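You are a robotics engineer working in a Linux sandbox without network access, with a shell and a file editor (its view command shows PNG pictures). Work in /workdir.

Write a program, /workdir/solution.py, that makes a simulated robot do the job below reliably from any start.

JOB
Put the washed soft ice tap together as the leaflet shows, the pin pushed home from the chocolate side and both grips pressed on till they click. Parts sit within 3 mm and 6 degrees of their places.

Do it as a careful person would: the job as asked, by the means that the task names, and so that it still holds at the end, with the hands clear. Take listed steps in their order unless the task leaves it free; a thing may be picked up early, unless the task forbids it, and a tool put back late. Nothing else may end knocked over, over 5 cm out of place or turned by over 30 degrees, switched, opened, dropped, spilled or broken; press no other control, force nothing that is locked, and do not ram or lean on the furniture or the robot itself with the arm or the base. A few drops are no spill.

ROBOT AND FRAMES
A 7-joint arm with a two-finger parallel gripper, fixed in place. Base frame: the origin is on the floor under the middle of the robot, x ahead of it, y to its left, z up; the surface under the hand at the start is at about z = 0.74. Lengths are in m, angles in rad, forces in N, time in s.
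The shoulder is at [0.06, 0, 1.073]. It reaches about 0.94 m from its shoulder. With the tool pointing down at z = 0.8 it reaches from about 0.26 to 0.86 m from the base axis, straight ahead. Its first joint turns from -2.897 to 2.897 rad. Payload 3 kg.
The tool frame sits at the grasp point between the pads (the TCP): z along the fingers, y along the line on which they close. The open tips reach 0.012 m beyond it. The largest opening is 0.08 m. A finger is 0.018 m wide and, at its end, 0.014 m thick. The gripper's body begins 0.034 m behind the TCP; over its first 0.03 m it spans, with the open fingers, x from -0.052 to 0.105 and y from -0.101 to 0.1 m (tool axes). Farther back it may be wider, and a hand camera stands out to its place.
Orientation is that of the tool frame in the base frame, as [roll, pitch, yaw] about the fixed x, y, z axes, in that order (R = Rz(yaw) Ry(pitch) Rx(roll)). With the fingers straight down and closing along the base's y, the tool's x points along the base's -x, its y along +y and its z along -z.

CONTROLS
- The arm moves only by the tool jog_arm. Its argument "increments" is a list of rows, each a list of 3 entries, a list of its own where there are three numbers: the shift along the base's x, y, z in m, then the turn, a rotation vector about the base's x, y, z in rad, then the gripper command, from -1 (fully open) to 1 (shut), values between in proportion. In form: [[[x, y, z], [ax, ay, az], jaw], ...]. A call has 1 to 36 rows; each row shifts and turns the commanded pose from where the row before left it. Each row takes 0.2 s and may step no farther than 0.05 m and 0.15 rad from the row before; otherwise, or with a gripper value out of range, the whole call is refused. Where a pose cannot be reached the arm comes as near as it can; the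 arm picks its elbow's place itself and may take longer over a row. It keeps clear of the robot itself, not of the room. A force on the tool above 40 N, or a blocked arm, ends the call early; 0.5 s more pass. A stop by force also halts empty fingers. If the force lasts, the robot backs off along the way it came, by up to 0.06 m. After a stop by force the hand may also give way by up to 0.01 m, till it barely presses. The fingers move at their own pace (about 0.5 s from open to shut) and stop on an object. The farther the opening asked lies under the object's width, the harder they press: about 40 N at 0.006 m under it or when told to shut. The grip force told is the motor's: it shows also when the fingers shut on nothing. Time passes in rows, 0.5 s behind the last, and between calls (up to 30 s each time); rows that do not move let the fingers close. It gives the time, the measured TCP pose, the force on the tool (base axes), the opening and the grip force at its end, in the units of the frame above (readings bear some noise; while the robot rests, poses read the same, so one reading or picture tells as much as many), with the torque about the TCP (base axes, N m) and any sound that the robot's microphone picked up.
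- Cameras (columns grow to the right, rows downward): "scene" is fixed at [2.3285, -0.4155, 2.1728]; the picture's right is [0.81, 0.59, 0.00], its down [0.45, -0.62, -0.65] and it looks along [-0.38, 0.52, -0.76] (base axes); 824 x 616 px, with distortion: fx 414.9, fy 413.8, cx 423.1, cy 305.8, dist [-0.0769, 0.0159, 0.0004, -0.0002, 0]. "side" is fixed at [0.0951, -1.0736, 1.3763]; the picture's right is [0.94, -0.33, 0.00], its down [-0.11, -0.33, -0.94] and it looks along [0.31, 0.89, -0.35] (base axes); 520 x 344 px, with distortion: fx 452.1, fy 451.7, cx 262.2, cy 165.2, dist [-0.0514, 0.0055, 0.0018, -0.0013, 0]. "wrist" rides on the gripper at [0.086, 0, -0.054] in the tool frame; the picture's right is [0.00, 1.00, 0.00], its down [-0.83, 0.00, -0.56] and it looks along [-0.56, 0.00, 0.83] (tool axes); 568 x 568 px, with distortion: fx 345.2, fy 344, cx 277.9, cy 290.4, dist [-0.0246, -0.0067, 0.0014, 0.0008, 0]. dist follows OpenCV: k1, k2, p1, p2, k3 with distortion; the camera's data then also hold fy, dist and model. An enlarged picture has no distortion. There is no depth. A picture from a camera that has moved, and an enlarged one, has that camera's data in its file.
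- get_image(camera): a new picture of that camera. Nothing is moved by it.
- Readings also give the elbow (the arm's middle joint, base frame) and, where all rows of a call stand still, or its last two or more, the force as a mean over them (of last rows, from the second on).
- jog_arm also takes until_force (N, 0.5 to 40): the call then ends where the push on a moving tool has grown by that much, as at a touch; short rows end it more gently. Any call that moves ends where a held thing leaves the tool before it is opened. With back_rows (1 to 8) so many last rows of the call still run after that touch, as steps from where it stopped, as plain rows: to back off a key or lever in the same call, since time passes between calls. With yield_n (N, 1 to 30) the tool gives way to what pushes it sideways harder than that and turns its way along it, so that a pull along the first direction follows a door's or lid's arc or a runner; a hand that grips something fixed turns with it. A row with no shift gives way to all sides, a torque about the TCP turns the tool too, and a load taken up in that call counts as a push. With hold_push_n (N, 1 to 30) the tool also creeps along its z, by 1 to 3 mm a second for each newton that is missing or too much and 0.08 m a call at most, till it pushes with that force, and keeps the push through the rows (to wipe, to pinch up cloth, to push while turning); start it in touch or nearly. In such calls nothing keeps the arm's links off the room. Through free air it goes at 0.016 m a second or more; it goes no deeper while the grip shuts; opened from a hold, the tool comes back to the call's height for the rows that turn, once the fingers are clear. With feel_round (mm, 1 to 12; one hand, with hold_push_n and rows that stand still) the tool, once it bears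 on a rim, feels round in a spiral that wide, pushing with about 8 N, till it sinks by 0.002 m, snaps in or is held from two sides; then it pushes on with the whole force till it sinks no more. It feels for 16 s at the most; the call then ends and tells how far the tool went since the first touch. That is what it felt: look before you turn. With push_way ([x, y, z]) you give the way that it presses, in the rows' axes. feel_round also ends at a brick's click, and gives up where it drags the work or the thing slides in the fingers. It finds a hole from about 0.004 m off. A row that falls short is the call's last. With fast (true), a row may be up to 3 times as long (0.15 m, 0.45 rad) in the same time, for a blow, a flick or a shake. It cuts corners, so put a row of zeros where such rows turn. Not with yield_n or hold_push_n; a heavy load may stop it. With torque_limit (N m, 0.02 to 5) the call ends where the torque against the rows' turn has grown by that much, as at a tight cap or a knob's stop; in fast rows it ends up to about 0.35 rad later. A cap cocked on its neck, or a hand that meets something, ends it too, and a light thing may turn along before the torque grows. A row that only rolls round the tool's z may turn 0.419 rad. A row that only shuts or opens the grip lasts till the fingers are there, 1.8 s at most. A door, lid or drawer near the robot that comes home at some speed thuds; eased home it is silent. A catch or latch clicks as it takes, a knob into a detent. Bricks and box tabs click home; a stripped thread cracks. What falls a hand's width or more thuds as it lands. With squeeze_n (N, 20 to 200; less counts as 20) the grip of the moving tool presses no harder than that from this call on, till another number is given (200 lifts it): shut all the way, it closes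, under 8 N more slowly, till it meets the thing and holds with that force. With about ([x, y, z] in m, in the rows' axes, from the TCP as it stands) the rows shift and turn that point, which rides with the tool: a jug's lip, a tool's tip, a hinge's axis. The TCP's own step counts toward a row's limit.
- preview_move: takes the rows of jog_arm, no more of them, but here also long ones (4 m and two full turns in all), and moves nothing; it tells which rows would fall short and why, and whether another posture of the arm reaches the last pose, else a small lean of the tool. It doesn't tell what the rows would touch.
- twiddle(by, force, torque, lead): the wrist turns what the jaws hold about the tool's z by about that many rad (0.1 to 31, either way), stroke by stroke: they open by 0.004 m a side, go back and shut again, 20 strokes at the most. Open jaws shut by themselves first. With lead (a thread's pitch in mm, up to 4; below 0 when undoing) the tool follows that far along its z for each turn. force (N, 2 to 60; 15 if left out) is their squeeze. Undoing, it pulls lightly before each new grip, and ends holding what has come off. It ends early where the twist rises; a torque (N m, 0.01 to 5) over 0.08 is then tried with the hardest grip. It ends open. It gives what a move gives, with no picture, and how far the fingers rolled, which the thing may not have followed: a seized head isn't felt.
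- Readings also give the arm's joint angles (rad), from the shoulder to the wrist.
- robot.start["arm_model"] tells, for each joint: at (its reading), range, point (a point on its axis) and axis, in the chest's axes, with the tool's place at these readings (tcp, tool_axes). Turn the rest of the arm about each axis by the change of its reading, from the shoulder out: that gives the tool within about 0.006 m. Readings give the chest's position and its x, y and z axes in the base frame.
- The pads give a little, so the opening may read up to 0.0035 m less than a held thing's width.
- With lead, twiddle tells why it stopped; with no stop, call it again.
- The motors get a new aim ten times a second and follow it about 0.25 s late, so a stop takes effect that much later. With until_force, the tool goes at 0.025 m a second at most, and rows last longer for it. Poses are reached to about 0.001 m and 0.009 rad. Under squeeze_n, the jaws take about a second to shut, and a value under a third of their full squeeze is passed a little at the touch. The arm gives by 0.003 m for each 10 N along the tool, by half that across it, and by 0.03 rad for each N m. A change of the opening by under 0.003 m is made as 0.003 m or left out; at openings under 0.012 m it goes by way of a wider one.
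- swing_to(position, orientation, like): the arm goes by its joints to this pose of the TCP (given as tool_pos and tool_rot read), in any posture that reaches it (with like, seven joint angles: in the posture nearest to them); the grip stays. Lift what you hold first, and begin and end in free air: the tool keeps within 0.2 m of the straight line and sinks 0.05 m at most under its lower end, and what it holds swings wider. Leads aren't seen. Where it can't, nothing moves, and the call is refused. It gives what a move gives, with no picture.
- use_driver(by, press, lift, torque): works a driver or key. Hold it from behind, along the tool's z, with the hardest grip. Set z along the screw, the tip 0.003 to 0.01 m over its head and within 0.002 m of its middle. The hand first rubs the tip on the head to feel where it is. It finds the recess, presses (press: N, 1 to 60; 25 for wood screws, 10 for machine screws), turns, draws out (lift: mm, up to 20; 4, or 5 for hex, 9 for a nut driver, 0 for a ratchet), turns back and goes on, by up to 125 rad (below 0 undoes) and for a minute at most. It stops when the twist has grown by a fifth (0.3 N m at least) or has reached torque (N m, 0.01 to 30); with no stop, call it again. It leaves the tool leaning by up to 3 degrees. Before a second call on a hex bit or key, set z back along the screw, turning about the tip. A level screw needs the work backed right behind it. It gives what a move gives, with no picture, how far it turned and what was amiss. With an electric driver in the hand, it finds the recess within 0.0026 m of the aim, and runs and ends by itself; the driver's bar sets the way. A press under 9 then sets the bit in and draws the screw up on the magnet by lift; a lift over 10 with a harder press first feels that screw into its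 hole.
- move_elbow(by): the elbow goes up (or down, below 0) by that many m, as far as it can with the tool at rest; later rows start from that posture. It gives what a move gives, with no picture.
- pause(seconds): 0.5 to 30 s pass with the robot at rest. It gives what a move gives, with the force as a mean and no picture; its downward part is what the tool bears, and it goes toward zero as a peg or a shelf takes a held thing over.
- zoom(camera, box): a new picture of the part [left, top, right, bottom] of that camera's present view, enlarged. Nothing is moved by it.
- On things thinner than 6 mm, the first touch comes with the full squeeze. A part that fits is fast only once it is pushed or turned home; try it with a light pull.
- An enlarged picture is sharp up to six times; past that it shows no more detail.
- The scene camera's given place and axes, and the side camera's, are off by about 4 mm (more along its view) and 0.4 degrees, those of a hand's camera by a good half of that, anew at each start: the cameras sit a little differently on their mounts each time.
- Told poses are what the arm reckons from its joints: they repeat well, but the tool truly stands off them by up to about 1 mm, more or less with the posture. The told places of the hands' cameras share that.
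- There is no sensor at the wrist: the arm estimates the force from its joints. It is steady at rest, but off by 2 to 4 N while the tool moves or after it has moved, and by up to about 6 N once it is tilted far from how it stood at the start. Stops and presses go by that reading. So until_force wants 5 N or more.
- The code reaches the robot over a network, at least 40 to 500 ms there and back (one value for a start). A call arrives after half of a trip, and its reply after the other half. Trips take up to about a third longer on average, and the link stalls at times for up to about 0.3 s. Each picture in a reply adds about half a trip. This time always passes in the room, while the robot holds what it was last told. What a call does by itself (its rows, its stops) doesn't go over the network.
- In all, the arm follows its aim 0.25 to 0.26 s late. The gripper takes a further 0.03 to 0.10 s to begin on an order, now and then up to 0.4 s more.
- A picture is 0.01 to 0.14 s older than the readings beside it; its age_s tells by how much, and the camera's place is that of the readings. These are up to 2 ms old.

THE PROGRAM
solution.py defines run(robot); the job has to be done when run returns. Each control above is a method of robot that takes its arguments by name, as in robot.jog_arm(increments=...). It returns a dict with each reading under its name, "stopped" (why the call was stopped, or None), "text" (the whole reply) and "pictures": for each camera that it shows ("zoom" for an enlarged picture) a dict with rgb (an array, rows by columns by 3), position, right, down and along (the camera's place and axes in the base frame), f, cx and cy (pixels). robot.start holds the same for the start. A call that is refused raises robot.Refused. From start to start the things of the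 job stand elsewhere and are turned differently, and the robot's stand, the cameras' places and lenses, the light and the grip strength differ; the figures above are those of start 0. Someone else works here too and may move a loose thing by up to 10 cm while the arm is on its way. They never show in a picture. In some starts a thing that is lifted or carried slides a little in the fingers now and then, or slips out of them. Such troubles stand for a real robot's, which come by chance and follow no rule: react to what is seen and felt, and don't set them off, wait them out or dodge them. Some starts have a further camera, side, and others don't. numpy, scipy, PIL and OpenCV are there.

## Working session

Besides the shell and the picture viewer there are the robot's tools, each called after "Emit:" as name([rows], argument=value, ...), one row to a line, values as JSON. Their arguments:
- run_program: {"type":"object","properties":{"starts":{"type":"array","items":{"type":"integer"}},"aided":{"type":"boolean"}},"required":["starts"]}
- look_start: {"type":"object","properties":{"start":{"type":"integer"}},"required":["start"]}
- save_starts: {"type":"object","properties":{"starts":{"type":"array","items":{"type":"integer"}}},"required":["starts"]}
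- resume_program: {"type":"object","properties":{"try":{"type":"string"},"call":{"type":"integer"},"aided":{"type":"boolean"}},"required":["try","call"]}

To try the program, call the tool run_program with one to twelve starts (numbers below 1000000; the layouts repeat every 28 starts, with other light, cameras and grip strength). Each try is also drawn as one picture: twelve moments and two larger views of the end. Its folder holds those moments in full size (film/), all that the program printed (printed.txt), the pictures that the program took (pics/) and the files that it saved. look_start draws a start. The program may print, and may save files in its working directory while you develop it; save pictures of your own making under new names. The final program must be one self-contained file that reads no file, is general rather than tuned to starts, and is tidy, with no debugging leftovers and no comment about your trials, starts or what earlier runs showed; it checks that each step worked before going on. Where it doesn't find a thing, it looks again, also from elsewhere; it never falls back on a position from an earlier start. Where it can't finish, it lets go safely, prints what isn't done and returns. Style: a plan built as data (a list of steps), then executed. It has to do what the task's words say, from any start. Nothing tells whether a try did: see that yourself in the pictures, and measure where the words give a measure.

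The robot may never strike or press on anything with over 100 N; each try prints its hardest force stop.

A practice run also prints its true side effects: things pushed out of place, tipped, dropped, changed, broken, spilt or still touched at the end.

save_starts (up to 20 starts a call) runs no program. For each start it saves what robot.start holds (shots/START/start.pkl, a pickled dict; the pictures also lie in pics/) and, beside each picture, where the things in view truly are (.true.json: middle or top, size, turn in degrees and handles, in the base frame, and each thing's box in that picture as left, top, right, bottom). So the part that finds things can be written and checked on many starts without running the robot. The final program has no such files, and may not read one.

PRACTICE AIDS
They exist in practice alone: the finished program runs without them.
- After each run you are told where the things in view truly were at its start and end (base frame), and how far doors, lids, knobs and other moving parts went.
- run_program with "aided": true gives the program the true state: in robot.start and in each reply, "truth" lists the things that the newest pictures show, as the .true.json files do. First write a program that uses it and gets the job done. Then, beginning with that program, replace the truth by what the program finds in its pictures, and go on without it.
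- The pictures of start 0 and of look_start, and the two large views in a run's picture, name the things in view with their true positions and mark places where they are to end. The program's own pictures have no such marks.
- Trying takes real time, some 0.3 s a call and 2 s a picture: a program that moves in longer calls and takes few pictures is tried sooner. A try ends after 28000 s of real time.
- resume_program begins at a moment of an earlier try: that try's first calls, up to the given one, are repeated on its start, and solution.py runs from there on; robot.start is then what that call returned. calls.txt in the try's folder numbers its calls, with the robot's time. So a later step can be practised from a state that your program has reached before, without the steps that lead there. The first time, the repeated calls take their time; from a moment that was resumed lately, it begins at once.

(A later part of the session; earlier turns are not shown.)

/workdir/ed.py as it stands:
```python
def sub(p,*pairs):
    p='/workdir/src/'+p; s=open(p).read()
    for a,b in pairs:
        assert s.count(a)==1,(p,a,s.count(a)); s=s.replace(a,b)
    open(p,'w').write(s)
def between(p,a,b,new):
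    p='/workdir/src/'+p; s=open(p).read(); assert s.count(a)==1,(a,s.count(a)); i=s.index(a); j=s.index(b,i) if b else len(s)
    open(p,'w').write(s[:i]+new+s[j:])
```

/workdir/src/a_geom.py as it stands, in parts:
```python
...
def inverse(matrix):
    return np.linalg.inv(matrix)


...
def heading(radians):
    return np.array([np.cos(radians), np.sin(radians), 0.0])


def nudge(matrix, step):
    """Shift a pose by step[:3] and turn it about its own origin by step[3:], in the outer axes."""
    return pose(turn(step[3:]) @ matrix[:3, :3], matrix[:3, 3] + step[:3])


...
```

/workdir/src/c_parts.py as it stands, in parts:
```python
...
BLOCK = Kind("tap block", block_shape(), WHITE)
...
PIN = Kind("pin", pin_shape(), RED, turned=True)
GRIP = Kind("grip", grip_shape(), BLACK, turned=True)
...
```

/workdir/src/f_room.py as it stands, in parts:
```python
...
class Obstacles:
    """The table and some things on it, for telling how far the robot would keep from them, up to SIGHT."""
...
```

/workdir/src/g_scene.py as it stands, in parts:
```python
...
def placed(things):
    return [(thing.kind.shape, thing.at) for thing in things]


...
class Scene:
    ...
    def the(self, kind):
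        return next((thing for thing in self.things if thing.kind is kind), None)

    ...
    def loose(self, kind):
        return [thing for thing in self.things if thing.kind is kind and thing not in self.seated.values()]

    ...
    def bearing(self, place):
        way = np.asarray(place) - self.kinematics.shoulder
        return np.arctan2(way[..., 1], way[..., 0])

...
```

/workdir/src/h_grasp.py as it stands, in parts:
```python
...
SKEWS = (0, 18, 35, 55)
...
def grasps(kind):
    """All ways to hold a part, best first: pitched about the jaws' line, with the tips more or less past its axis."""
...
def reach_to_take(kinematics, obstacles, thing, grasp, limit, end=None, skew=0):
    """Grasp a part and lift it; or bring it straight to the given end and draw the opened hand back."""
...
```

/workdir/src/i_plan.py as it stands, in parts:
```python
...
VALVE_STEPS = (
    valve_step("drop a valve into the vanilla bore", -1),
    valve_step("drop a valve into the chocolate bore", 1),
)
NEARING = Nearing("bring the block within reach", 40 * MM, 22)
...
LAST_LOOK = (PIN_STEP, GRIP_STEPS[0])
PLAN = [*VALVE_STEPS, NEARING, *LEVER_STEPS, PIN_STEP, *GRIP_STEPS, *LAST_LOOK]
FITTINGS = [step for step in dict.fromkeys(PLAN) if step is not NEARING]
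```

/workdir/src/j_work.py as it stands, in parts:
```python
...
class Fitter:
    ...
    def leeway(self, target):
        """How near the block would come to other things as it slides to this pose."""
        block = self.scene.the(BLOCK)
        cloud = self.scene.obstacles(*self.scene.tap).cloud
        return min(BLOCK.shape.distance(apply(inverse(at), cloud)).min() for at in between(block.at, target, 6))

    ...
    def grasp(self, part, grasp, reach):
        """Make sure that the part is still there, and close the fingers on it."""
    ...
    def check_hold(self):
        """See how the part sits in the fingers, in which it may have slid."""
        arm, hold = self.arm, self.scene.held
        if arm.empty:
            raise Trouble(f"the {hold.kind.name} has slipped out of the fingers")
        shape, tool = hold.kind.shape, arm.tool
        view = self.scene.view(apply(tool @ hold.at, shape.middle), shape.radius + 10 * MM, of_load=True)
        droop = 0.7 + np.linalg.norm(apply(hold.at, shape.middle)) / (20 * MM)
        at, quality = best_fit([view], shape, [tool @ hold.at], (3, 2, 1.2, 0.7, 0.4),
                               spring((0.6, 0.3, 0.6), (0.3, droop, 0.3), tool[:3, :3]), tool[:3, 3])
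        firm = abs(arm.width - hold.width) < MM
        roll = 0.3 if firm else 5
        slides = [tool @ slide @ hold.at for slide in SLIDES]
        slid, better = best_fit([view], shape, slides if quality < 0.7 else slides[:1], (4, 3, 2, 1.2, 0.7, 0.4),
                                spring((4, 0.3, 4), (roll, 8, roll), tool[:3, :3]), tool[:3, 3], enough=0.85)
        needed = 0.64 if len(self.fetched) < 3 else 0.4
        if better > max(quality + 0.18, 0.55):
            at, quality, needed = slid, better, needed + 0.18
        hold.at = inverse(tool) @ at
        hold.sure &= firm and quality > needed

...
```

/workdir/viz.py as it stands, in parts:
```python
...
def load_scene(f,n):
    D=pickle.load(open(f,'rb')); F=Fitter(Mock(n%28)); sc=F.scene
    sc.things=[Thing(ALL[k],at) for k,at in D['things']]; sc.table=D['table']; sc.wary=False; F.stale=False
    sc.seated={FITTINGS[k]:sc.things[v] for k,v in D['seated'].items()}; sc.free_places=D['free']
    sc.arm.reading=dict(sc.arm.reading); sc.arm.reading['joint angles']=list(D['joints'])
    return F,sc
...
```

```bash
cd /workdir && cat src/g_scene.py
```

```text
# ---------------------------------------------------------------- what stands where


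def placed(things):
    return [(thing.kind.shape, thing.at) for thing in things]


def find_standing(views, kind, level, known, guesses):
    """The pose of a big thing that stands on the table, be it one of the guesses, and how well its edges agree."""
    shape, maps = kind.shape, [evidence(view, known) for view in views]
    places = [place for view, colours in zip(views, maps)
              for place, area, _ in blobs(view, colours[kind.colour], level + shape.middle[2] / 2, 12 * MM)[:3]
              if area > 0.12 * shape.mean_outline and 0.4 < np.linalg.norm(place[:2]) < 1.15]
    steps = 0.35 * shape.radius * np.array([-1, 0, 1])
    seeds = [shift((place[0] + x, place[1] + y, level)) @ spin(Z, yaw)
             for place, x, y, yaw in itertools.product(places, steps, steps, range(0, 360, 20))]
    if kind is LEAFLET:
        seeds = [seed for seed in seeds if angle(seed[:3, 1], seed[:3, 3] * (1, 1, 0)) < 1.0]
    poses = []
    if seeds:
        poses, scores = colour_search(views, maps, shape, seeds, 4)
        poses = poses[scores > max(0.6 * scores[0], 0.08)]
    if kind.colour == BLUE and len(poses):
        poses = np.array([at @ spin(Z, yaw) for at in poses for yaw in range(0, 360, 90)])
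        poses = poses[distinct(shape, poses, -np.arange(len(poses), dtype=float), 8)]
    poses = [at for at in [*poses, *guesses] if any(view.contains(view.project(at[:3, 3]), -60) for view in views)]
    return best_fit(views, shape, poses, (12, 9, 6, 4, 2.5), ON_THE_TABLE, blockers=known)


@dataclass(eq=False)
class Hold:
    """A part between the fingers: its pose in the tool's frame, the opening that it gave, and whether it sits true."""
    kind: Kind
    at: np.ndarray
    width: float
    sure: bool


class Scene:
    """What is known of the things on the table, and the moves that go by it."""

    def __init__(self, arm):
        self.arm, self.kinematics = arm, arm.kinematics
        self.things, self.seated, self.forgotten, self.overview, self.free_places = [], {}, [], [], []
        self.table, self.correction = 0.74, np.eye(4)
        self.held, self.wary, self.rounds, self.surveys = None, True, 0, 0
        self.tint = USUAL_TINT

    def the(self, kind):
        return next((thing for thing in self.things if thing.kind is kind), None)

    @property
    def tap(self):
        """The block and what is seated in it."""
        return [self.the(BLOCK), *self.seated.values()]

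    def others(self, *things):
        return placed(thing for thing in self.things if thing not in things)

    def loose(self, kind):
        return [thing for thing in self.things if thing.kind is kind and thing not in self.seated.values()]

    def on_block(self, place):
        return place[2] > self.table + (DECK - 8) * MM

    def missing(self):
        kinds = list(PARTS)
        for thing in [*self.things, self.held]:
            if thing and thing.kind in kinds:
                kinds.remove(thing.kind)
        return kinds

    def note(self, kind, at):
        """Note where a big thing stands; what is seated in the block goes with it."""
        thing = self.the(kind)
        if thing is None:
            self.things.append(Thing(kind, at))
            return
        if kind is BLOCK:
            for part in self.seated.values():
                part.at = at @ inverse(thing.at) @ part.at
        thing.at = at

    def note_seated(self, step, at):
        self.seated[step] = Thing(step.kind, at)
        self.things.append(self.seated[step])

    def forget(self, thing):
        self.things.remove(thing)
        self.seated = {step: part for step, part in self.seated.items() if part is not thing}

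    def obstacles(self, *but):
        """While a part's place is in doubt, the tallest part is taken to stand all over the table and the deck."""
        if not self.wary:
            return Obstacles(self.table, self.others(*but))
        block = self.the(BLOCK)
        return Obstacles(self.table + TALLEST * MM, self.others(*but) + ([(OVER_THE_DECK, block.at)] if block else []))

    @property
    def load(self):
        return None if self.held is None else apply(self.held.at, self.held.kind.shape.cloud[::6])

    def route(self, goal, joints):
        return find_route(self.kinematics, self.obstacles(), self.arm.joints, goal, joints, self.arm.width, self.load)

    def follow(self, route):
        for tool, posture in route:
            self.arm.swing(tool, posture)

    def travel(self, goal, joints):
        """Swing to a pose on a route that is clear of everything known."""
        route = self.route(goal, joints)
        if route is None:
            raise Trouble("no clear way for the arm")
        self.follow(route)

    def view(self, middle=None, radius=0.0, of_load=False):
        """A picture from where the hand is, enlarged round a place if one is given."""
        rim = None if middle is None else middle + radius * np.vstack([np.eye(3), -np.eye(3)]) @ self.camera[:3, :3].T
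        view = View(self.arm.picture(rim), self.tint)
        self.align([view])
        view.blockers = [(fingers_shape(round(self.arm.width, 3)), self.arm.tool)]
        if self.held and not of_load:
            view.blockers.append((self.held.kind.shape, self.arm.tool @ self.held.at))
        return view

    def align(self, views):
        """Give the views the camera's true pose, as well as it is known."""
        for view in views:
            view.pose = nudge(view.told, -self.arm.bias) @ self.correction

    @property
    def camera(self):
        return self.arm.tool @ self.arm.mount

    def aimed_at(self, target, distance, bearing, tilt):
        """The tool pose whose camera looks at the target along this bearing, so far off the vertical."""
        along = heading(bearing) * np.sin(tilt) - Z * np.cos(tilt)
        down = heading(bearing) * np.cos(tilt) + Z * np.sin(tilt)
        return frame(along, down, target - distance * along) @ inverse(self.arm.mount)

    def look(self, target, radius, distance, earlier=(), along=None, subject=()):
        """Take a picture of a place from a free line of sight that differs from earlier ones, or lies along a way."""
        choices = list(itertools.product((1, 1.3), np.radians(np.arange(0, 360, 22.5)), np.radians((15, 30, 42, 54))))
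        tools = np.array([self.aimed_at(target, far * distance, bearing, tilt) for far, bearing, tilt in choices])
        eyes = (tools @ self.arm.mount)[:, :3, 3]
        postures, margins = self.kinematics.postures(tools)
        merits = 2 * np.minimum(margins, 0.3) - 0.12 * np.abs(postures - self.arm.joints).sum(1)
        merits -= [2 * (far - 1) + abs(tilt - 0.6) for far, _, tilt in choices]
        if earlier:
            merits += 3 * np.min([np.minimum(angle(eyes - target, view.eye - target), 1.0) for view in earlier], 0)
        if along is not None:
            merits -= 3 * angle(target - eyes, along)
        obstacles, others = self.obstacles(), self.others(*subject)
        usable = (margins > 0.08) & (tools[:, 2, 3] > self.table + 0.08)
        usable &= obstacles.hand_gaps(tools, self.arm.width, self.load) > 20 * MM
        usable &= obstacles.link_gaps(*self.kinematics.forward(postures)[1:]) > 15 * MM
        probes = target + 0.3 * radius * np.vstack([X, -X, Y, -Y, Z / 2, 0 * Z])
        for k in np.flatnonzero(usable):
            merits[k] -= sum(4 * shape.hides(at, eyes[k], probes).mean() for shape, at in others
                             if np.linalg.norm(at[:3, 3] - target) < shape.radius + distance)
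        for k in sorted(np.flatnonzero(usable), key=lambda k: -merits[k])[:3]:
            with suppress(Trouble):
                self.travel(tools[k], postures[k])
                return self.view(target, radius)
        raise Trouble("no place to look from")

    def look_over(self, bearing):
        """Add a picture from high up, at this bearing, to the overview; tell whether the arm could get there."""
        for reach, tilt in ((0.65, 17), (0.6, 20), (0.55, 25)):
            target = self.kinematics.shoulder * (1, 1, 0) + reach * heading(bearing) + self.table * Z
            tool = self.aimed_at(target, 0.48, bearing, np.radians(tilt))
            postures, margins = self.kinematics.postures([tool])
            if margins[0] > 0.05:
                with suppress(Trouble):
                    self.travel(tool, postures[0])
                    self.overview.append(self.view())
                    return True
        return False

    def bearing(self, place):
        way = np.asarray(place) - self.kinematics.shoulder
        return np.arctan2(way[..., 1], way[..., 0])

    def first_bearing(self):
        """Where the blue boards show in the first pictures; failing that, where the hand is."""
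        places = []
        for picture in self.arm.robot.start["pictures"].values():
            view = View(picture)
            places += [place for place, area, _ in blobs(view, view.colours[BLUE] - 0.5, self.table, 20 * MM)
                       if 0.004 < area < 0.04 and 0.4 < np.linalg.norm(place[:2]) < 0.95]
        bearings = self.bearing(places or [self.arm.tool[:3, 3]])
        return (bearings.min() + bearings.max()) / 2

    def take_tint(self):
        """Note the table's hues, as the overview shows them round the blue boards."""
        hues = []
        for view in self.overview:
            warm, rich, light = view.hues
            boards = cv2.dilate(cv2.erode(view.colours[BLUE], np.ones((15, 15))), np.ones((121, 121))) > 0.9
            hues.append(np.dstack([warm, rich])[boards & (warm + rich > 0.25) & (light > -0.15)])
        if sum(map(len, hues)) > 3000:
            self.tint = np.median(np.vstack(hues), 0) - (0.01, 0.02)
            for view in self.overview:
                view.tint = self.tint
                del view.colours

    def find_fixture(self, *kinds):
        """Place, by the overview, that one of these big things whose edges agree best; tell its kind, if any."""
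        known = placed(thing for thing in self.things if thing.kind not in kinds)
        guesses = [thing.at for thing in self.things if thing.kind in kinds]
        found = [(*find_standing(self.overview, kind, self.table, known, guesses), kind) for kind in kinds]
        at, quality, kind = max(found, key=lambda result: result[1])
        if quality < 0.3:
            return None
        self.things = [thing for thing in self.things if thing.kind is kind or thing.kind not in kinds]
        self.note(kind, at)
        return kind

    def find_block(self):
        """Find the block and the leaflet, which are alike in colour; tell whether the block shows well."""
        for kind in (BLOCK, LEAFLET, BLOCK, LEAFLET):
            self.find_fixture(kind)
        block = self.the(BLOCK)
        return block and agreement(self.overview, BLOCK.shape, block.at, 1.5, self.others(block)) > 0.42

    def survey(self):
        """Look the table over till the block is found, and then to both sides of it."""
        first = self.bearing(self.the(BLOCK).middle) if self.free_places else self.first_bearing()
        self.overview, self.wary = [], True
        self.surveys += 1
        if not self.held:
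            self.arm.jaws(14 * MM)
        for offset in (0, 0.45, -0.45, 0.9, -0.9, 1.35, -1.35):
            self.look_over(first + offset + (0.1, 0, -0.1)[self.surveys % 3])
            self.take_tint()
            if self.overview and self.find_block():
                break
        if not (self.overview and self.the(BLOCK)):
            raise Trouble("the tap block is nowhere to be seen")
        middle = self.bearing(self.the(BLOCK).middle)
        for bearing in middle + np.array([0, 0.42, -0.42]):
            if np.abs(self.bearing([view.eye for view in self.overview]) - bearing).min() > 0.2:
                self.look_over(bearing)
        if abs(self.bearing(self.arm.tool[:3, 3]) - middle) > 0.7:
            self.look_over(middle)
        self.take_tint()
        self.find_block()

    def measure_block(self):
        """Look at the block from all round, which also shows how the camera truly sits on the hand."""
        block, views = self.the(BLOCK), []
        for _ in range(5):
            views.append(self.look(apply(block.at, (0, 0, 0.085)), 0.085, 0.24, views, subject=[block]))
            views[-1].blockers += placed(self.seated.values())
        self.correction = np.eye(4)
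        self.align(views)
        result = calibrate(views, BLOCK.shape, block.at)
        if result is None:
            raise Trouble("the tap block doesn't look as it should")
        self.note(BLOCK, result[0])
        self.correction = result[1]
        self.table = block.at[2, 3]
        self.align(self.overview)

    def follow_block(self):
        """Find the block anew near where it stood; it is looked at from the sides, past what the fingers hold."""
        middle, self.overview = self.bearing(self.the(BLOCK).middle), []
        for side in (0.2, -0.2):
            self.look_over(middle + side)
        if not (self.overview and self.find_block()):
            raise Trouble("the tap block isn't near where it was")
        self.measure_block()

    def check_block(self, view=None):
        """Correct the block's pose by this picture or a new one, if that shows enough of it."""
        block = self.the(BLOCK)
        view = view or self.view(apply(block.at, 85 * MM * Z), 90 * MM)
        points = BLOCK.shape.lines(block.at, view.eye, [*view.blockers, *self.others(block)])[0]
        if np.sum(view.contains(view.project(points), 10)) < 100:
            return
        starts = [block.at @ shift((x * MM, y * MM, 0)) @ spin(Z, yaw)
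                  for yaw in (0, -4, 4) for x, y in ((0, 0), (5, 0), (-5, 0), (0, 5), (0, -5))]
        at, quality = best_fit([view], BLOCK.shape, starts, (4, 3, 2, 1.2, 0.7, 0.4),
                               spring((2, 2, 0.4), (0.1, 0.1, 1)), blockers=self.others(block), enough=0.7)
        if quality < 0.55:
            raise Trouble("the tap block is no longer where it was")
        self.note(BLOCK, at)

    def examine(self, kind, place, guesses=()):
        """Look at a place, on the table or on top of the block, from two sides; note and return the part there."""
        floors, reach = (BLOCK_TOPS, 34 * MM) if self.on_block(place) else ([0], 22 * MM)
        places = np.vstack([grid(np.r_[place[:2], self.table + floor * MM], reach, 3 * MM) for floor in floors])
        views, place = [], places.mean(0) + 0.03 * Z
        known = placed(thing for thing in self.things if thing.kind.colour != BLUE)
        for needed in (0.45, 0.58):
            views.append(self.look(place, kind.shape.radius + reach + 8 * MM, 0.22, views))
            at, quality = recognise(views, kind, places, known, False, ())
            if quality < 0.75 and (quality > 0.3 or guesses):
                other, better = recognise(views, kind, places, known, True, guesses)
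                if better > quality + 0.1:
                    at, quality = other, better - 0.08
            if quality < needed:
                return None
            kind = lever_flavour(views, at, known) if kind in LEVERS else kind
            if quality - 0.5 * max(0.5 - colour_share(views, kind.shape, at, known), 0) < needed:
                return None
            guesses = [shift(far * MM * unit(place - views[0].eye)) @ at for far in (0, -4, 4, -8, 8, -12, 12)]
        part = Thing(kind, at)
        if kind not in self.missing() or self.taken(part.middle) or overlaps(kind.shape, at, known):
            return None
        self.things.append(part)
        return part

    def taken(self, place):
        """Whether a part that is already known fills this place."""
        return any(np.linalg.norm(thing.middle - place) < 14 * MM
                   or thing.kind.shape.distance(apply(inverse(thing.at), [place]))[0] < -4 * MM
                   for thing in self.things if thing.kind in PARTS)

    def look_about(self):
        """A new overview from nearer by: pictures of the table all round the block, each time from elsewhere."""
        middle, self.overview = self.the(BLOCK).at[:3, 3], []
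        self.rounds += 1
        radius = (0.14, 0.22, 0.32)[self.rounds % 3]
        for bearing in self.bearing(middle) + 0.4 * self.rounds + np.radians([0, 60, 120, 180, 240, 300]):
            with suppress(Trouble):
                self.overview.append(self.look(middle + radius * heading(bearing), 0.4, 0.38))

    def follow_up(self, leads):
        """Examine these places, given with a kind and guesses at the pose, while such a part is missing."""
        for kind, place, guesses in leads:
            if kind in self.missing() and not self.taken(place):
                with suppress(Trouble):
                    self.examine(kind, place, guesses)

    def find_parts(self):
        """Search for missing parts where the overview seems to show them."""
        places = grid(self.the(BLOCK).at[:3, 3], 0.55, 4 * MM)
        reach = np.linalg.norm((places - self.kinematics.shoulder)[:, :2], axis=1)
        known = placed(thing for thing in self.things if thing.kind.colour != BLUE)
        if self.missing():
            found = suggestions(self.overview, self.missing(), places[(reach > 0.25) & (reach < 0.97)], known)
            self.follow_up((kind, place, []) for _, kind, place in found)

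    def search_farther(self):
        """Search for parts that are still missing: on top of the block, and all round it from nearer by."""
        for sides in ((-1, 1), (0,)):
            tops = apply(self.the(BLOCK).at, MM * np.array([(side * BORE_X, 0, DECK) for side in sides]))
            self.follow_up((kind, top, []) for kind in dict.fromkeys(self.missing()) for top in tops)
            if self.missing():
                self.look_about()
                self.find_parts()
        self.wary = False

    def take_stock(self):
        """Find the big things anew, and the loose parts: first where they last lay."""
        self.forgotten += [part for kind in dict.fromkeys(PARTS) for part in self.loose(kind)]
        self.things = [thing for thing in self.things if thing not in self.forgotten]
        self.survey()
        self.measure_block()
        self.find_fixture(LEAFLET)
        self.find_fixture(VALVE_BOARD if self.find_fixture(LEVER_BOARD, VALVE_BOARD) is LEVER_BOARD else LEVER_BOARD)
        self.free_places = self.find_free_places()
        self.follow_up((part.kind, part.middle, [part.at]) for part in self.forgotten)
        self.forgotten = []
        self.find_parts()

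    def find_free_places(self):
        """Places near the robot, rated by the bare table that the overview shows round them."""
        places, foot = [], self.kinematics.shoulder * (1, 1, 0) + self.table * Z
        for reach, offset in itertools.product((0.41, 0.45, 0.49, 0.53), np.linspace(-0.8, 0.8, 11)):
            outward, shares = heading(self.bearing(self.the(BLOCK).middle) + offset), [0]
            patch = grid(foot + (reach - 0.035) * outward, 0.1, 0.01)
            for view in self.overview:
                pixels = view.project(patch)
                shares.append(np.mean(sample(view.colours[WOOD], pixels[None])[0] * view.contains(pixels)))
            places.append((foot + reach * outward, 2.5 * max(shares) - 0.3 * abs(offset) - abs(reach - 0.47)))
        return places

    def free_place(self, *but):
        """The best place to set a part down."""
        tree = self.obstacles(*but).tree
        return max(self.free_places, key=lambda row: row[1] + 10 * min(tree.query(row[0])[0], 0.14))[0]
```

```bash
cd /workdir && python3 t71.py | sed -n '/^pin/,/^grip/p'; cat t72.py; cat runs/039_start74/printed.txt | tail -20
```

```text
pin 257 offset [0.  0.  0.1]
  gain -1..0.02 q2 0.55: n12 e1 med 2.3 e2 med 3.3 second better by>1: 2 worse by>1: 5
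  gain -1..0.02 q2 0.8: n10 e1 med 1.4 e2 med 2.0 second better by>1: 0 worse by>1: 3
  gain 0.02..0.05 q2 0.55: n2 e1 med 1.6 e2 med 1.6 second better by>1: 0 worse by>1: 0
  gain 0.02..0.05 q2 0.8: n13 e1 med 1.3 e2 med 2.1 second better by>1: 0 worse by>1: 4
  gain 0.05..0.08 q2 0.55: n6 e1 med 3.9 e2 med 1.8 second better by>1: 5 worse by>1: 1
  gain 0.05..0.08 q2 0.8: n4 e1 med 4.3 e2 med 1.3 second better by>1: 3 worse by>1: 0
  gain 0.08..0.12 q2 0.8: n8 e1 med 5.2 e2 med 1.6 second better by>1: 8 worse by>1: 0
  gain 0.12..0.18 q2 0.55: n1 e1 med 1.8 e2 med 0.2 second better by>1: 1 worse by>1: 0
  gain 0.12..0.18 q2 0.8: n8 e1 med 5.0 e2 med 1.4 second better by>1: 6 worse by>1: 1
  gain 0.18..1 q2 0.55: n2 e1 med 6.2 e2 med 4.3 second better by>1: 2 worse by>1: 0
  gain 0.18..1 q2 0.8: n1 e1 med 2.4 e2 med 1.3 second better by>1: 1 worse by>1: 0
grip 528 offset [ 0.1  0.3 -0.5]
from viz import *
F,sc=load_scene('runs/039_start74/scene304.pkl',74)
part=sc.loose(GRIP)[0]; print(part.middle, part.at[:3,2], sc.the(BLOCK).at[:3,3])
place=sc.the(BLOCK).at
around = sc.obstacles(part, *sc.tap)
t0=time.time()
takes = list(itertools.islice(((grasp, skew) for skew in SKEWS for grasp in grasps(part.kind) if reach_to_take(F.kinematics, around, part, grasp, np.inf, skew=skew)), 30))
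print(len(takes), time.time()-t0, [(round(g.cost,1),s) for g,s in takes])
for distance, side in itertools.product((0.07, 0.1, 0.14, 0.18), (0, -0.4, 0.4, -0.8, 0.8)):
    move = shift(-distance * heading(sc.bearing(place[:3, 3]) + side))
    moved = [(shape, move @ at) for shape, at in placed(sc.tap)]
    obstacles = Obstacles(sc.table, around.things + moved)
    rs=[reach_to_take(F.kinematics, obstacles, part, grasp, np.inf, skew=skew) for grasp, skew in takes]
    hold=[]
    for width, holds in BLOCK_HOLDS:
        tools, ends, opening = place @ holds, move@place @ holds, width + 6 * MM
        usable = sc.obstacles(*sc.tap).hand_gaps(ends, opening) > 2 * MM
        usable &= F.kinematics.postures(ends)[1] > 0.03
        stages = [(opening, backed(tools, share * STANDOFF), None) for share in (0, 1, 0.4)]
        r = best_reach(F.kinematics, sc.obstacles(), stages, prices=np.where(usable, 100 * holds[:, 2, 3], np.inf))
        hold.append(r and (inverse(place)@r.tool)[:3,3].round(3)*1000)
    print(distance,side,round(np.linalg.norm((move @ place)[:2, 3]),2),round(F.leeway(move@place)*1000),[round(r.cost,1) for r in rs if r][:5],hold)
cv2.imwrite('v/c.png',draw(sc,sc.the(BLOCK).middle,S=1100,size=700,mark=[part]))
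press a grip onto the chocolate lever: a move ended early: the held thing left the tool; the commanded pose is now the measured one
press a grip onto the chocolate lever: the grip can't be taken where it lies
press a grip onto the chocolate lever: the grip can't be taken where it lies
press a grip onto the chocolate lever: the grip can't be taken where it lies
press a grip onto the chocolate lever: the grip can't be taken where it lies
press a grip onto the chocolate lever: the grip can't be taken where it lies
press a grip onto the chocolate lever: the grip can't be taken where it lies
Not done: press a grip onto the chocolate lever
calls 440 cpu 704 real 1622
```

```bash
cd /workdir && time python3 t72.py; grep -n -A14 "MAKE_WAY" runs/039_start74/log.txt | cut -c1-200 | head -60
```

```text
[0.37 0.79 0.75] [-0.54 -0.84  0.04] [0.42 0.66 0.74]
30 1.6402435302734375 [(np.float64(0.1), 0), (np.float64(0.1), 0), (np.float64(0.1), 0), (np.float64(0.3), 0), (np.float64(0.3), 0), (np.float64(0.3), 0), (np.float64(0.4), 0), (np.float64(0.4), 0), (np.float64(0.4), 0), (np.float64(0.6), 0), (np.float64(0.6), 0), (np.float64(0.6), 0), (np.float64(0.8), 0), (np.float64(0.9), 0), (np.float64(0.9), 0), (np.float64(1.1), 0), (np.float64(1.2), 0), (np.float64(1.2), 0), (np.float64(1.8), 0), (np.float64(1.9), 0), (np.float64(1.9), 0), (np.float64(2.1), 0), (np.float64(2.2), 0), (np.float64(2.2), 0), (np.float64(0.1), 18), (np.float64(0.1), 18), (np.float64(0.1), 18), (np.float64(0.3), 18), (np.float64(0.3), 18), (np.float64(0.3), 18)]
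0.07 0 0.71 -3 [np.float64(0.4), np.float64(0.4)] [None, array([-0., 51., 80.])]
0.07 -0.4 0.71 16 [] [None, array([-0., 51., 80.])]
0.07 0.4 0.72 -3 [np.float64(0.5), np.float64(0.2), np.float64(0.2), np.float64(0.1), np.float64(1.2)] [None, array([-0., 51., 80.])]
0.07 -0.8 0.73 19 [] [None, array([-0., 51., 80.])]
0.07 0.8 0.74 -5 [np.float64(0.5), np.float64(0.5), np.float64(0.2), np.float64(0.2), np.float64(0.6)] [None, array([-0., 51., 80.])]
0.1 0 0.68 -4 [] [None, array([-0., 51., 80.])]
0.1 -0.4 0.69 15 [] [None, array([-0., 51., 80.])]
0.1 0.4 0.69 -4 [np.float64(0.5), np.float64(0.2), np.float64(0.6), np.float64(0.2), np.float64(0.1)] [None, array([-0., 51., 80.])]
0.1 -0.8 0.71 14 [] [None, array([-0., 51., 80.])]
0.1 0.8 0.72 -5 [np.float64(0.5), np.float64(0.5), np.float64(0.2), np.float64(0.2), np.float64(0.6)] [None, array([-0., 51., 80.])]
0.14 0 0.64 -5 [np.float64(1.2), np.float64(1.2), np.float64(1.2), np.float64(1.2), np.float64(0.4)] [None, array([-0., 51., 80.])]
0.14 -0.4 0.65 16 [] [None, array([-0., 51., 80.])]
0.14 0.4 0.66 -5 [np.float64(0.5), np.float64(0.5), np.float64(0.2), np.float64(0.2), np.float64(0.6)] [None, array([-0., 51., 80.])]
0.14 -0.8 0.68 -1 [] [None, array([-0., 51., 80.])]
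0.14 0.8 0.7 -6 [np.float64(0.5), np.float64(0.9), np.float64(0.5), np.float64(0.5), np.float64(0.2)] [None, array([-0., 51., 80.])]
0.18 0 0.6 -5 [np.float64(0.5), np.float64(0.5), np.float64(0.2), np.float64(0.2), np.float64(0.6)] [None, array([-0., 51., 80.])]
0.18 -0.4 0.61 16 [] [None, array([-0., 51., 80.])]
0.18 0.4 0.62 -5 [np.float64(0.5), np.float64(0.5), np.float64(0.2), np.float64(0.2), np.float64(0.6)] [None, array([-0., 51., 80.])]
0.18 -0.8 0.66 -5 [] [None, array([-0., 51., 80.])]
0.18 0.8 0.68 -5 [np.float64(0.5), np.float64(0.9), np.float64(0.5), np.float64(0.5), np.float64(0.2)] [None, array([-0., 51., 80.])]
405:MAKE_WAY cpu170
406-SLIDE_BLOCK cpu174
407-   271 642s jog_a 1  p[375.2 800.4 965.7] F[-1.  -2.3  0.1] w77.8 g0  
408-   272 648s swing 0  p[355.4 636.6 969.4] F[1.  0.1 1.8] w77.8 g0  
409-   273 649s swing 0  p[355.6 637.3 879.7] F[ 0.8 -1.3  1.7] w77.8 g0  
410-  fit check_block q0.83 at[406.4 689.5 798.6] tilt0 d[-0.2 -0.2  0.1][ 0.  -0.   0.1] true[-0.4  0.5  1.4]
411-   275 652s jog_a 9 {'until_force': 10} p[363.2 644.7 847.3] F[ 1.2 -1.2  0.4] w77.8 g0  
412-   276 657s jog_a 20 {'until_force': 8} p[371.3 652.5 819.3] F[-2.1 -1.9  2.1] w77.8 g0  
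413-   277 658s jog_a 1  p[371.2 652.5 819.3] F[-2.2 -0.7  4.9] w72.0 g31  
414-   278 663s jog_a 35 {'until_force': 28} p[353.9 623.  818. ] F[-16.4   3.5   0.3] w9.0 g3 stopped in row 19: the held thing left the tool; the commanded pose is now the measured one {'stopped in 
415-   279 665s jog_a 1  p[356.7 620.6 816.9] F[-0.8 -0.8  0.5] w77.4 g0  
416-   280 667s jog_a 9  p[352.6 609.5 861.2] F[0.6 0.3 1. ] w77.4 g0  
417-  slide_block -> True
418-  make_way -> True
419-   281 670s swing 0  p[ 308.4  518.6 1120.6] F[ 0.5 -2.5 -0.2] w77.4 g0  
--
441:MAKE_WAY cpu260
442-  make_way -> False
443-TROUBLE in pick: the grip can't be taken where it lies
444-RECOVER cpu268
445-   305 753s swing 0  p[ 268.1  535.8 1120.1] F[ 0.5 -0.9 -1.6] w14.4 g0  
446-SURVEY cpu268
447-   307 754s jog_a 1  p[ 268.2  535.9 1119.9] F[ 0.5 -0.9 -1.7] w14.4 g0  
448-   308 756s swing 0  p[ 332.5  506.4 1120.2] F[-0.5 -2.8  0.3] w14.4 g0  
449-   310 760s swing 0  p[ 104.5  573.2 1119.6] F[-0.4 -2.2  2.1] w14.4 g0  
450-   312 763s swing 0  p[ 515.9  351.  1120.4] F[ 1.1 -3.6  0.4] w14.4 g0  
451-MEASURE_BLOCK cpu272
452-   314 770s swing 0  p[388.9 630.3 970.5] F[-0.8 -2.5  0. ] w14.4 g0  
453-   316 775s swing 0  p[442.8 685.  969.7] F[ 0.3 -0.5  0.7] w14.4 g0  
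454-   318 778s swing 0  p[442.8 630.5 970. ] F[-1.3 -0.7 -0.5] w14.4 g0  
455-   320 783s swing 0  p[416.5 657.5 974.6] F[ 0.5 -1.7 -0.6] w14.4 g0  
--
467:MAKE_WAY cpu342
468-  make_way -> False
469-TROUBLE in pick: the grip can't be taken where it lies
470-RECOVER cpu351
471-   329 835s swing 0  p[ 268.9  536.4 1120. ] F[-0.1 -1.4 -0.4] w14.4 g0  
472-SURVEY cpu351
473-   331 836s jog_a 1  p[ 268.6  536.8 1119.9] F[ 0.5 -1.3 -0.8] w14.4 g0  
474-   332 838s swing 0  p[ 382.4  476.2 1119.9] F[-0.6 -1.6 -0.2] w14.4 g0  
475-   334 841s swing 0  p[ 104.   573.9 1120.3] F[ 1.  -2.9 -0.2] w14.4 g0  
476-   336 844s swing 0  p[ 516.8  349.7 1119.3] F[-1.1 -1.5  0.1] w14.4 g0  
477-MEASURE_BLOCK cpu356
478-   338 850s swing 0  p[388.7 631.1 970.6] F[ 1.5 -3.1 -0.6] w14.4 g0  
479-   340 856s swing 0  p[443.2 685.5 970.1] F[ 1.2 -1.7  0.2] w14.4 g0  
480-   342 860s swing 0  p[442.4 630.7 970.5] F[-0.3 -1.1  0.3] w14.4 g0  
481-   344 864s swing 0  p[415.9 658.  974.7] F[ 0.9 -2.6  1.2] w14.4 g0  
--
493:MAKE_WAY cpu431
494-  make_way -> False
495-TROUBLE in pick: the grip can't be taken where it lies
496-RECOVER cpu439
497-   353 915s swing 0  p[ 268.   536.5 1119.1] F[-0.5 -1.8  0.3] w14.4 g0  
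498-SURVEY cpu439
499-   355 916s jog_a 1  p[ 268.   536.5 1119.2] F[-0.5 -1.8  0.3] w14.4 g0  
500-   356 917s swing 0  p[ 281.1  531.1 1119.4] F[-1.4 -2.4  0.3] w14.4 g0  
501-   358 921s swing 0  p[ 103.6  573.8 1119.6] F[ 1.5 -2.6 -0.2] w14.4 g0  
502-   360 925s swing 0  p[ 516.1  351.5 1119.1] F[ 0.1 -2.6  0. ] w14.4 g0  
503-MEASURE_BLOCK cpu446
504-   362 932s swing 0  p[388.3 630.  969.6] F[-1.  -0.8  1. ] w14.4 g0  
real	0m31.678s
user	0m36.759s
sys	0m0.467s
```

```bash
cd /workdir && cat src/h_grasp.py
```

```text
# ---------------------------------------------------------------- choosing grasps

TIP = 11.5 * MM
SEEN_AHEAD = 80 * MM  # the hand's camera sees no farther along the tool's x
STANDOFF, RETREAT, LIFT = 65 * MM, 45 * MM, 45 * MM
SPINS = np.array([spin(Z, degrees) for degrees in range(0, 360, 10)])


@dataclass(frozen=True, eq=False)
class Grasp:
    """The tool's pose in a part's frame, the part's width there, and the price of this hold."""
    tool: np.ndarray
    width: float
    cost: float


@dataclass(frozen=True, eq=False)
class Reach:
    """A pose for the tool, the free pose from which it gets there, the posture in that one, and their price.

    Where the jaws come askew, they turn the part as they shut. A part under a ledge is drawn out, not lifted.
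    """
    tool: np.ndarray
    entry: np.ndarray
    joints: np.ndarray
    opening: float
    cost: float
    askew: bool = False
    drawn: bool = False


LEVER_HOLDS = (((0, 0, 48), Z, (X, -X), 14, 4, 0), ((0, 0, 36), Z, (X, -X), 14, 4, 0.4),
               ((0, 0, 0), Z, (X, -X), 18, 4, 0.8), ((0, 0, 47), Z, (Y, -Y), 12, 5, 0.3),
               ((0, 0, 27), Z, (Y, -Y), 12, 5, 0.6), ((0, 25, -5.4), Y, (Z, -Z), 10.8, 5, 0.8))
HOLDS = {  # place, the part's length there, lines for the jaws, width, half the height of a flat face (mm), price
    VALVE: [((0, 0, height), Z, (Y,), 24, 0, cost) for height, cost in ((72.5, 0), (36, 0.5), (14, 0.8))],
    VANILLA: LEVER_HOLDS,
    CHOCOLATE: LEVER_HOLDS,
    PIN: [((0, 0, height), Z, (Y,), width, 0, cost)
          for height, width, cost in ((-12, 18, 0), (-16, 18, 0.3), (18, 6, 0.8), (38, 6, 0.8), (58, 6, 1))],
    GRIP: [((0, 0, 17), Z, (Y,), 24.5, 0, 0), ((0, 0, 12), Z, (Y,), 24.5, 0, 0.3),
           ((0, 0, 13.8), X, (Z, -Z), 27.6, 3, 1)]}
LUG_HOLDS = np.array([shift(np.array([0, PIVOT_Y, PIVOT_Z]) * MM) @ spin(X, roll) @ frame(-Z, line, (0, 0, 0))
                      @ spin(Y, pitch) @ shift((bite * MM - TIP) * Z) for roll, line, pitch, bite in
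                      itertools.product(range(-20, 21, 5), (Y, -Y), range(-30, 31, 10), (3, 5, 7))])
BRACKET_HOLDS = np.array([frame(-Z, line, np.array([0, back, 80]) * MM) @ spin(Y, pitch) for line, back, pitch in
                          itertools.product((X, -X), (47, 48.5, 50, 51.5), range(-60, 61, 10))])
BLOCK_HOLDS = ((22 * MM, LUG_HOLDS), (71.6 * MM, BRACKET_HOLDS))
SKEWS = (0, 18, 35, 55)


def backed(tools, distance):
    return tools @ shift(-distance * Z)


@lru_cache(maxsize=None)
def grasps(kind):
    """All ways to hold a part, best first: pitched about the jaws' line, with the tips more or less past its axis."""
    found = []
    for place, length, lines, width, flat, cost in HOLDS[kind]:
        for line, pitch, bite in itertools.product(lines, range(0, 360, 15), (9.5, 7, 4.5, 2, -0.5)):
            tool = frame(length, line, np.array(place) * MM) @ spin(Y, pitch) @ shift((bite * MM - TIP) * Z)
            shallow = max(9.5 - bite - flat - 3 * abs(np.sin(np.radians(2 * pitch))), 0)
            cloud = apply(inverse(tool), kind.shape.cloud)
            if shallow < 8 and hand_distance(cloud, width * MM) > -0.7 * MM and hand_distance(cloud, 0, False) > 4 * MM:
                unseen = cloud[:, 0].max() > SEEN_AHEAD
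                found.append(Grasp(tool, width * MM, cost + 0.03 * shallow ** 2 + 0.03 * (9.5 - bite) + 2.5 * unseen))
    return sorted(found, key=lambda grasp: grasp.cost)


def spun(kind, at):
    """The poses in which a part looks the same."""
    return at @ SPINS if kind.turned else at[None]


def lean_cost(tools):
    """The price of leaning the tool; it may not point upward."""
    lean = np.arccos(np.clip(-tools[..., 2, 2], -1, 1))
    return np.where(lean < 1.6, 0.4 * lean ** 2 + 0.2 * lean ** 4, np.inf)


def best_reach(kinematics, obstacles, stages, limit=np.inf, prices=0.0):
    """The cheapest of some straight runs of the tool that is clear and within reach, or None.

    Each stage gives the jaws' opening, one pose of each run and a load: first where it works, then where it begins.
    """
    tools = np.stack([poses for _, poses, _ in stages])
    costs, room = lean_cost(tools[0]) + prices, np.full(tools.shape[1], SIGHT)
    alive = np.flatnonzero((costs < limit) & np.all([kinematics.within_reach(poses) for poses in tools], 0))
    for (opening, _, load), poses in zip(stages, tools):
        if len(alive):
            room[alive] = np.minimum(room[alive], obstacles.hand_gaps(poses[alive], opening, load))
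            alive = alive[(room[alive] > 1.2 * MM) & (costs[alive] + room_cost(room[alive]) < limit)]
    if not len(alive):
        return None
    costs = costs[alive] + room_cost(room[alive])
    working, margins = kinematics.postures(tools[0, alive])
    alive, costs, working = alive[margins > 0.08], costs[margins > 0.08], working[margins > 0.08]
    if not len(alive):
        return None
    joints, reached = kinematics.solve(tools[:, alive].reshape(-1, 4, 4), np.tile(working, (len(tools), 1)), rounds=12)
    usable = reached & (obstacles.link_gaps(*kinematics.forward(joints)[1:]) > 0)
    margins = np.where(usable, kinematics.margin(joints), -1).reshape(len(tools), -1).min(0)
    costs = np.where(margins > 0.08, costs + 12 * np.maximum(0.4 - margins, 0) ** 2 + working[:, 2] ** 4, np.inf)
    k = costs.argmin()
    if costs[k] >= limit:
        return None
    return Reach(tools[0, alive[k]], tools[1, alive[k]], joints[len(alive) + k], stages[0][0], costs[k])


def room_cost(room):
    return 0.02 * np.maximum(7 - room / MM, 0) ** 2


def askew(tools, degrees):
    """Those poses that point down, with the jaws' line levelled, and turned about the vertical by up to this angle."""
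    level = [nudge(tool, np.r_[0, 0, 0, tool[2, 1] * np.cross(Z, tool[:3, 1])]) for tool in tools
             if tool[2, 2] < -0.25 and abs(tool[2, 1]) < 0.5]
    return np.array([nudge(tool, np.r_[0, 0, 0, side * np.radians(degrees) * Z]) for tool in level
                     for side in (1, 0, -1)]).reshape(-1, 4, 4)


def reach_to_take(kinematics, obstacles, thing, grasp, limit, end=None, skew=0):
    """Grasp a part and lift it; or bring it straight to the given end and draw the opened hand back."""
    tools = spun(thing.kind, thing.at) @ grasp.tool
    cloud, span = apply(inverse(grasp.tool), thing.kind.shape.cloud[::4]), grasp.width
    points, prices = apply(thing.at, thing.kind.shape.cloud[::2]), 0
    if skew:
        tools = askew(tools, skew)
        if not len(tools):
            return None
        span = span / np.cos(np.radians(skew)) + 18 * MM * np.tan(np.radians(skew))
        turned_into = -obstacles.point_gaps(apply_each(tools, cloud).reshape(-1, 3)).reshape(len(tools), -1).min(1)
    for slack, drawn, price in [(8 * MM, False, 0), (4 * MM, False, 0.5)] + [(4 * MM, True, 1.5)] * (skew > 0):
        opening = min(span + 2 * slack, WIDEST)
        if skew:
            fits = [hand_distance(apply(inverse(tool), points), opening) > MM for tool in tools]
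            prices = np.where(fits, np.clip(turned_into / MM - 2, 0, 4), np.inf)
        stages = [(opening, tools, None), (opening, backed(tools, STANDOFF), None),
                  (opening, backed(tools, STANDOFF / 3), None), (grasp.width, tools, None)]
        if drawn:
            stages += [(grasp.width, backed(tools, share * STANDOFF), cloud) for share in (0.5, 1)]
        elif end is None:
            stages += [(grasp.width, shift(share * LIFT * Z) @ tools, cloud) for share in (0.6, 1)]
        else:
            ends = spun(thing.kind, end) @ grasp.tool
            stages += [(grasp.width, ends, None), (opening, ends, None), (opening, backed(ends, RETREAT), None)]
        reach = best_reach(kinematics, obstacles, stages, limit - price, prices)
        if reach:
            return replace(reach, cost=reach.cost + price, askew=skew > 0, drawn=drawn)
    return None


def reach_to_put(kinematics, obstacles, ends, run, grasp, limit=np.inf):
    """Bring a held part by this straight run to one of the poses, and draw the opened hand back."""
    tools, opening = ends @ grasp.tool, grasp.width + 8 * MM
    stages = [(opening, tools, None), *((grasp.width, shift(-share * run) @ tools, None) for share in (1, 0.6, 0.3)),
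              (opening, backed(tools, RETREAT / 2), None), (opening, backed(tools, RETREAT), None)]
    return best_reach(kinematics, obstacles, stages, limit)


def plan_move(kinematics, obstacles, thing, holds, ends, run, limit=np.inf, skew=0):
    """The cheapest grasp with which a part can be taken and brought to one of the poses, with both reaches; or None."""
    starts, best = spun(thing.kind, thing.at), None
    bounds = [(lean_cost(starts @ grasp.tool).min(), lean_cost(ends @ grasp.tool).min()) for grasp in holds]
    for grasp, (taking, putting) in sorted(zip(holds, bounds), key=lambda pair: pair[0].cost + sum(pair[1])):
        if grasp.cost + taking + putting >= limit - 0.2:
            break
        take = reach_to_take(kinematics, obstacles, thing, grasp, limit - grasp.cost - putting, skew=skew)
        put = take and reach_to_put(kinematics, obstacles, ends, run, grasp, limit - grasp.cost - take.cost)
        if put:
            best, limit = (grasp, take, put), grasp.cost + take.cost + put.cost
    return best
```

```bash
cd /workdir && python3 - <<'E'
from ed import *
sub('i_plan.py',("PLAN = [*VALVE_STEPS, NEARING,","PLAN = [NEARING, *VALVE_STEPS, NEARING,"))
sub('j_work.py',("""        needed = 0.64 if len(self.fetched) < 3 else 0.4
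        if better > max(quality + 0.18, 0.55):
            at, quality, needed = slid, better, needed + 0.18
""","""        needed, gain = 0.64 if len(self.fetched) < 3 else 0.4, 0.05 if hold.kind is PIN else 0.18
        if better > max(quality + gain, 0.55):
            at, quality, needed = slid, better, needed + gain
"""))
E
./build.sh tail_spy.py tail_dev.py
cat > t73.py <<'E'
from viz import *
F,sc=load_scene('runs/039_start74/scene304.pkl',74)
part=sc.loose(GRIP)[0]
place=sc.the(BLOCK).at
around = sc.obstacles(part, *sc.tap)
takes = list(itertools.islice(((grasp, skew) for skew in SKEWS for grasp in grasps(part.kind) if reach_to_take(F.kinematics, around, part, grasp, np.inf, skew=skew)), 30))
t0=time.time()
for distance, side, yaw in itertools.product((0.04,0.07, 0.1, 0.14), (0, -0.2,0.2,-0.4, 0.4, -0.8, 0.8,-1.2,1.2,-1.6,1.6),(0,-20,20)):
    target = nudge(place, np.r_[-distance * heading(sc.bearing(place[:3, 3]) + side), np.radians(yaw)*Z])
    move=target@inverse(place)
    lw=F.leeway(target)
    if lw<-0.002: continue
    moved = [(shape, move @ at) for shape, at in placed(sc.tap)]
    obstacles = Obstacles(sc.table, around.things + moved)
    rs=[reach_to_take(F.kinematics, obstacles, part, grasp, grasp.cost+4, skew=skew) for grasp, skew in takes]
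    if any(rs): print(distance,side,yaw,round(lw*1000),[round(float(r.cost),1) for r in rs if r][:5], round(time.time()-t0))
E
time python3 t73.py
```

```text
2505 solution.py
0.04 0 20 2 [0.5] 1
0.04 0.2 0 0 [0.4, 0.4, 0.5, 0.5] 2
0.04 0.2 20 0 [1.2, 1.2, 1.2, 1.2, 0.4] 3
0.04 1.6 -20 -1 [2.4, 2.0] 6
0.07 0 -20 8 [1.2, 1.2, 1.2, 1.2, 0.4] 6
real	0m31.493s
user	0m37.849s
sys	0m2.270s
```

```bash
cd /workdir && grep -n -A8 "^def pose_distances" src/*.py; grep -n -A6 "^def nudge\|^def difference\|^def between" src/a_geom.py
```

```text
src/d_search.py:29:def pose_distances(shape, poses, other, turned):
src/d_search.py-30-    """How far a shape's points lie apart between each of the poses and another; turned shapes may spin."""
src/d_search.py-31-    marks = shape.middle + shape.radius * (np.array([Z, -Z]) if turned else np.vstack([np.eye(3), -np.eye(3)]))
src/d_search.py-32-    return np.linalg.norm(apply_each(poses, marks) - apply(other, marks), axis=2).max(1)
src/d_search.py-33-
src/d_search.py-34-
src/d_search.py-35-def distinct(shape, poses, scores, count, turned=False, apart=0.45):
src/d_search.py-36-    """The indices of the best poses that differ from one another."""
src/d_search.py-37-    scores, chosen = scores.copy(), []
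81:def nudge(matrix, step):
82-    """Shift a pose by step[:3] and turn it about its own origin by step[3:], in the outer axes."""
83-    return pose(turn(step[3:]) @ matrix[:3, :3], matrix[:3, 3] + step[:3])
84-
85-
86:def difference(to, start):
87-    """The step with which nudge takes start to the other pose."""
88-    return np.r_[to[:3, 3] - start[:3, 3], turn_vector(to[:3, :3] @ start[:3, :3].T)]
89-
90-
91:def between(start, end, count):
92-    """So many evenly spaced poses after start, up to end."""
93-    step = difference(end, start)
94-    return [nudge(start, step * k / count) for k in range(1, count + 1)]
95-
96-
97-class Kinematics:
```

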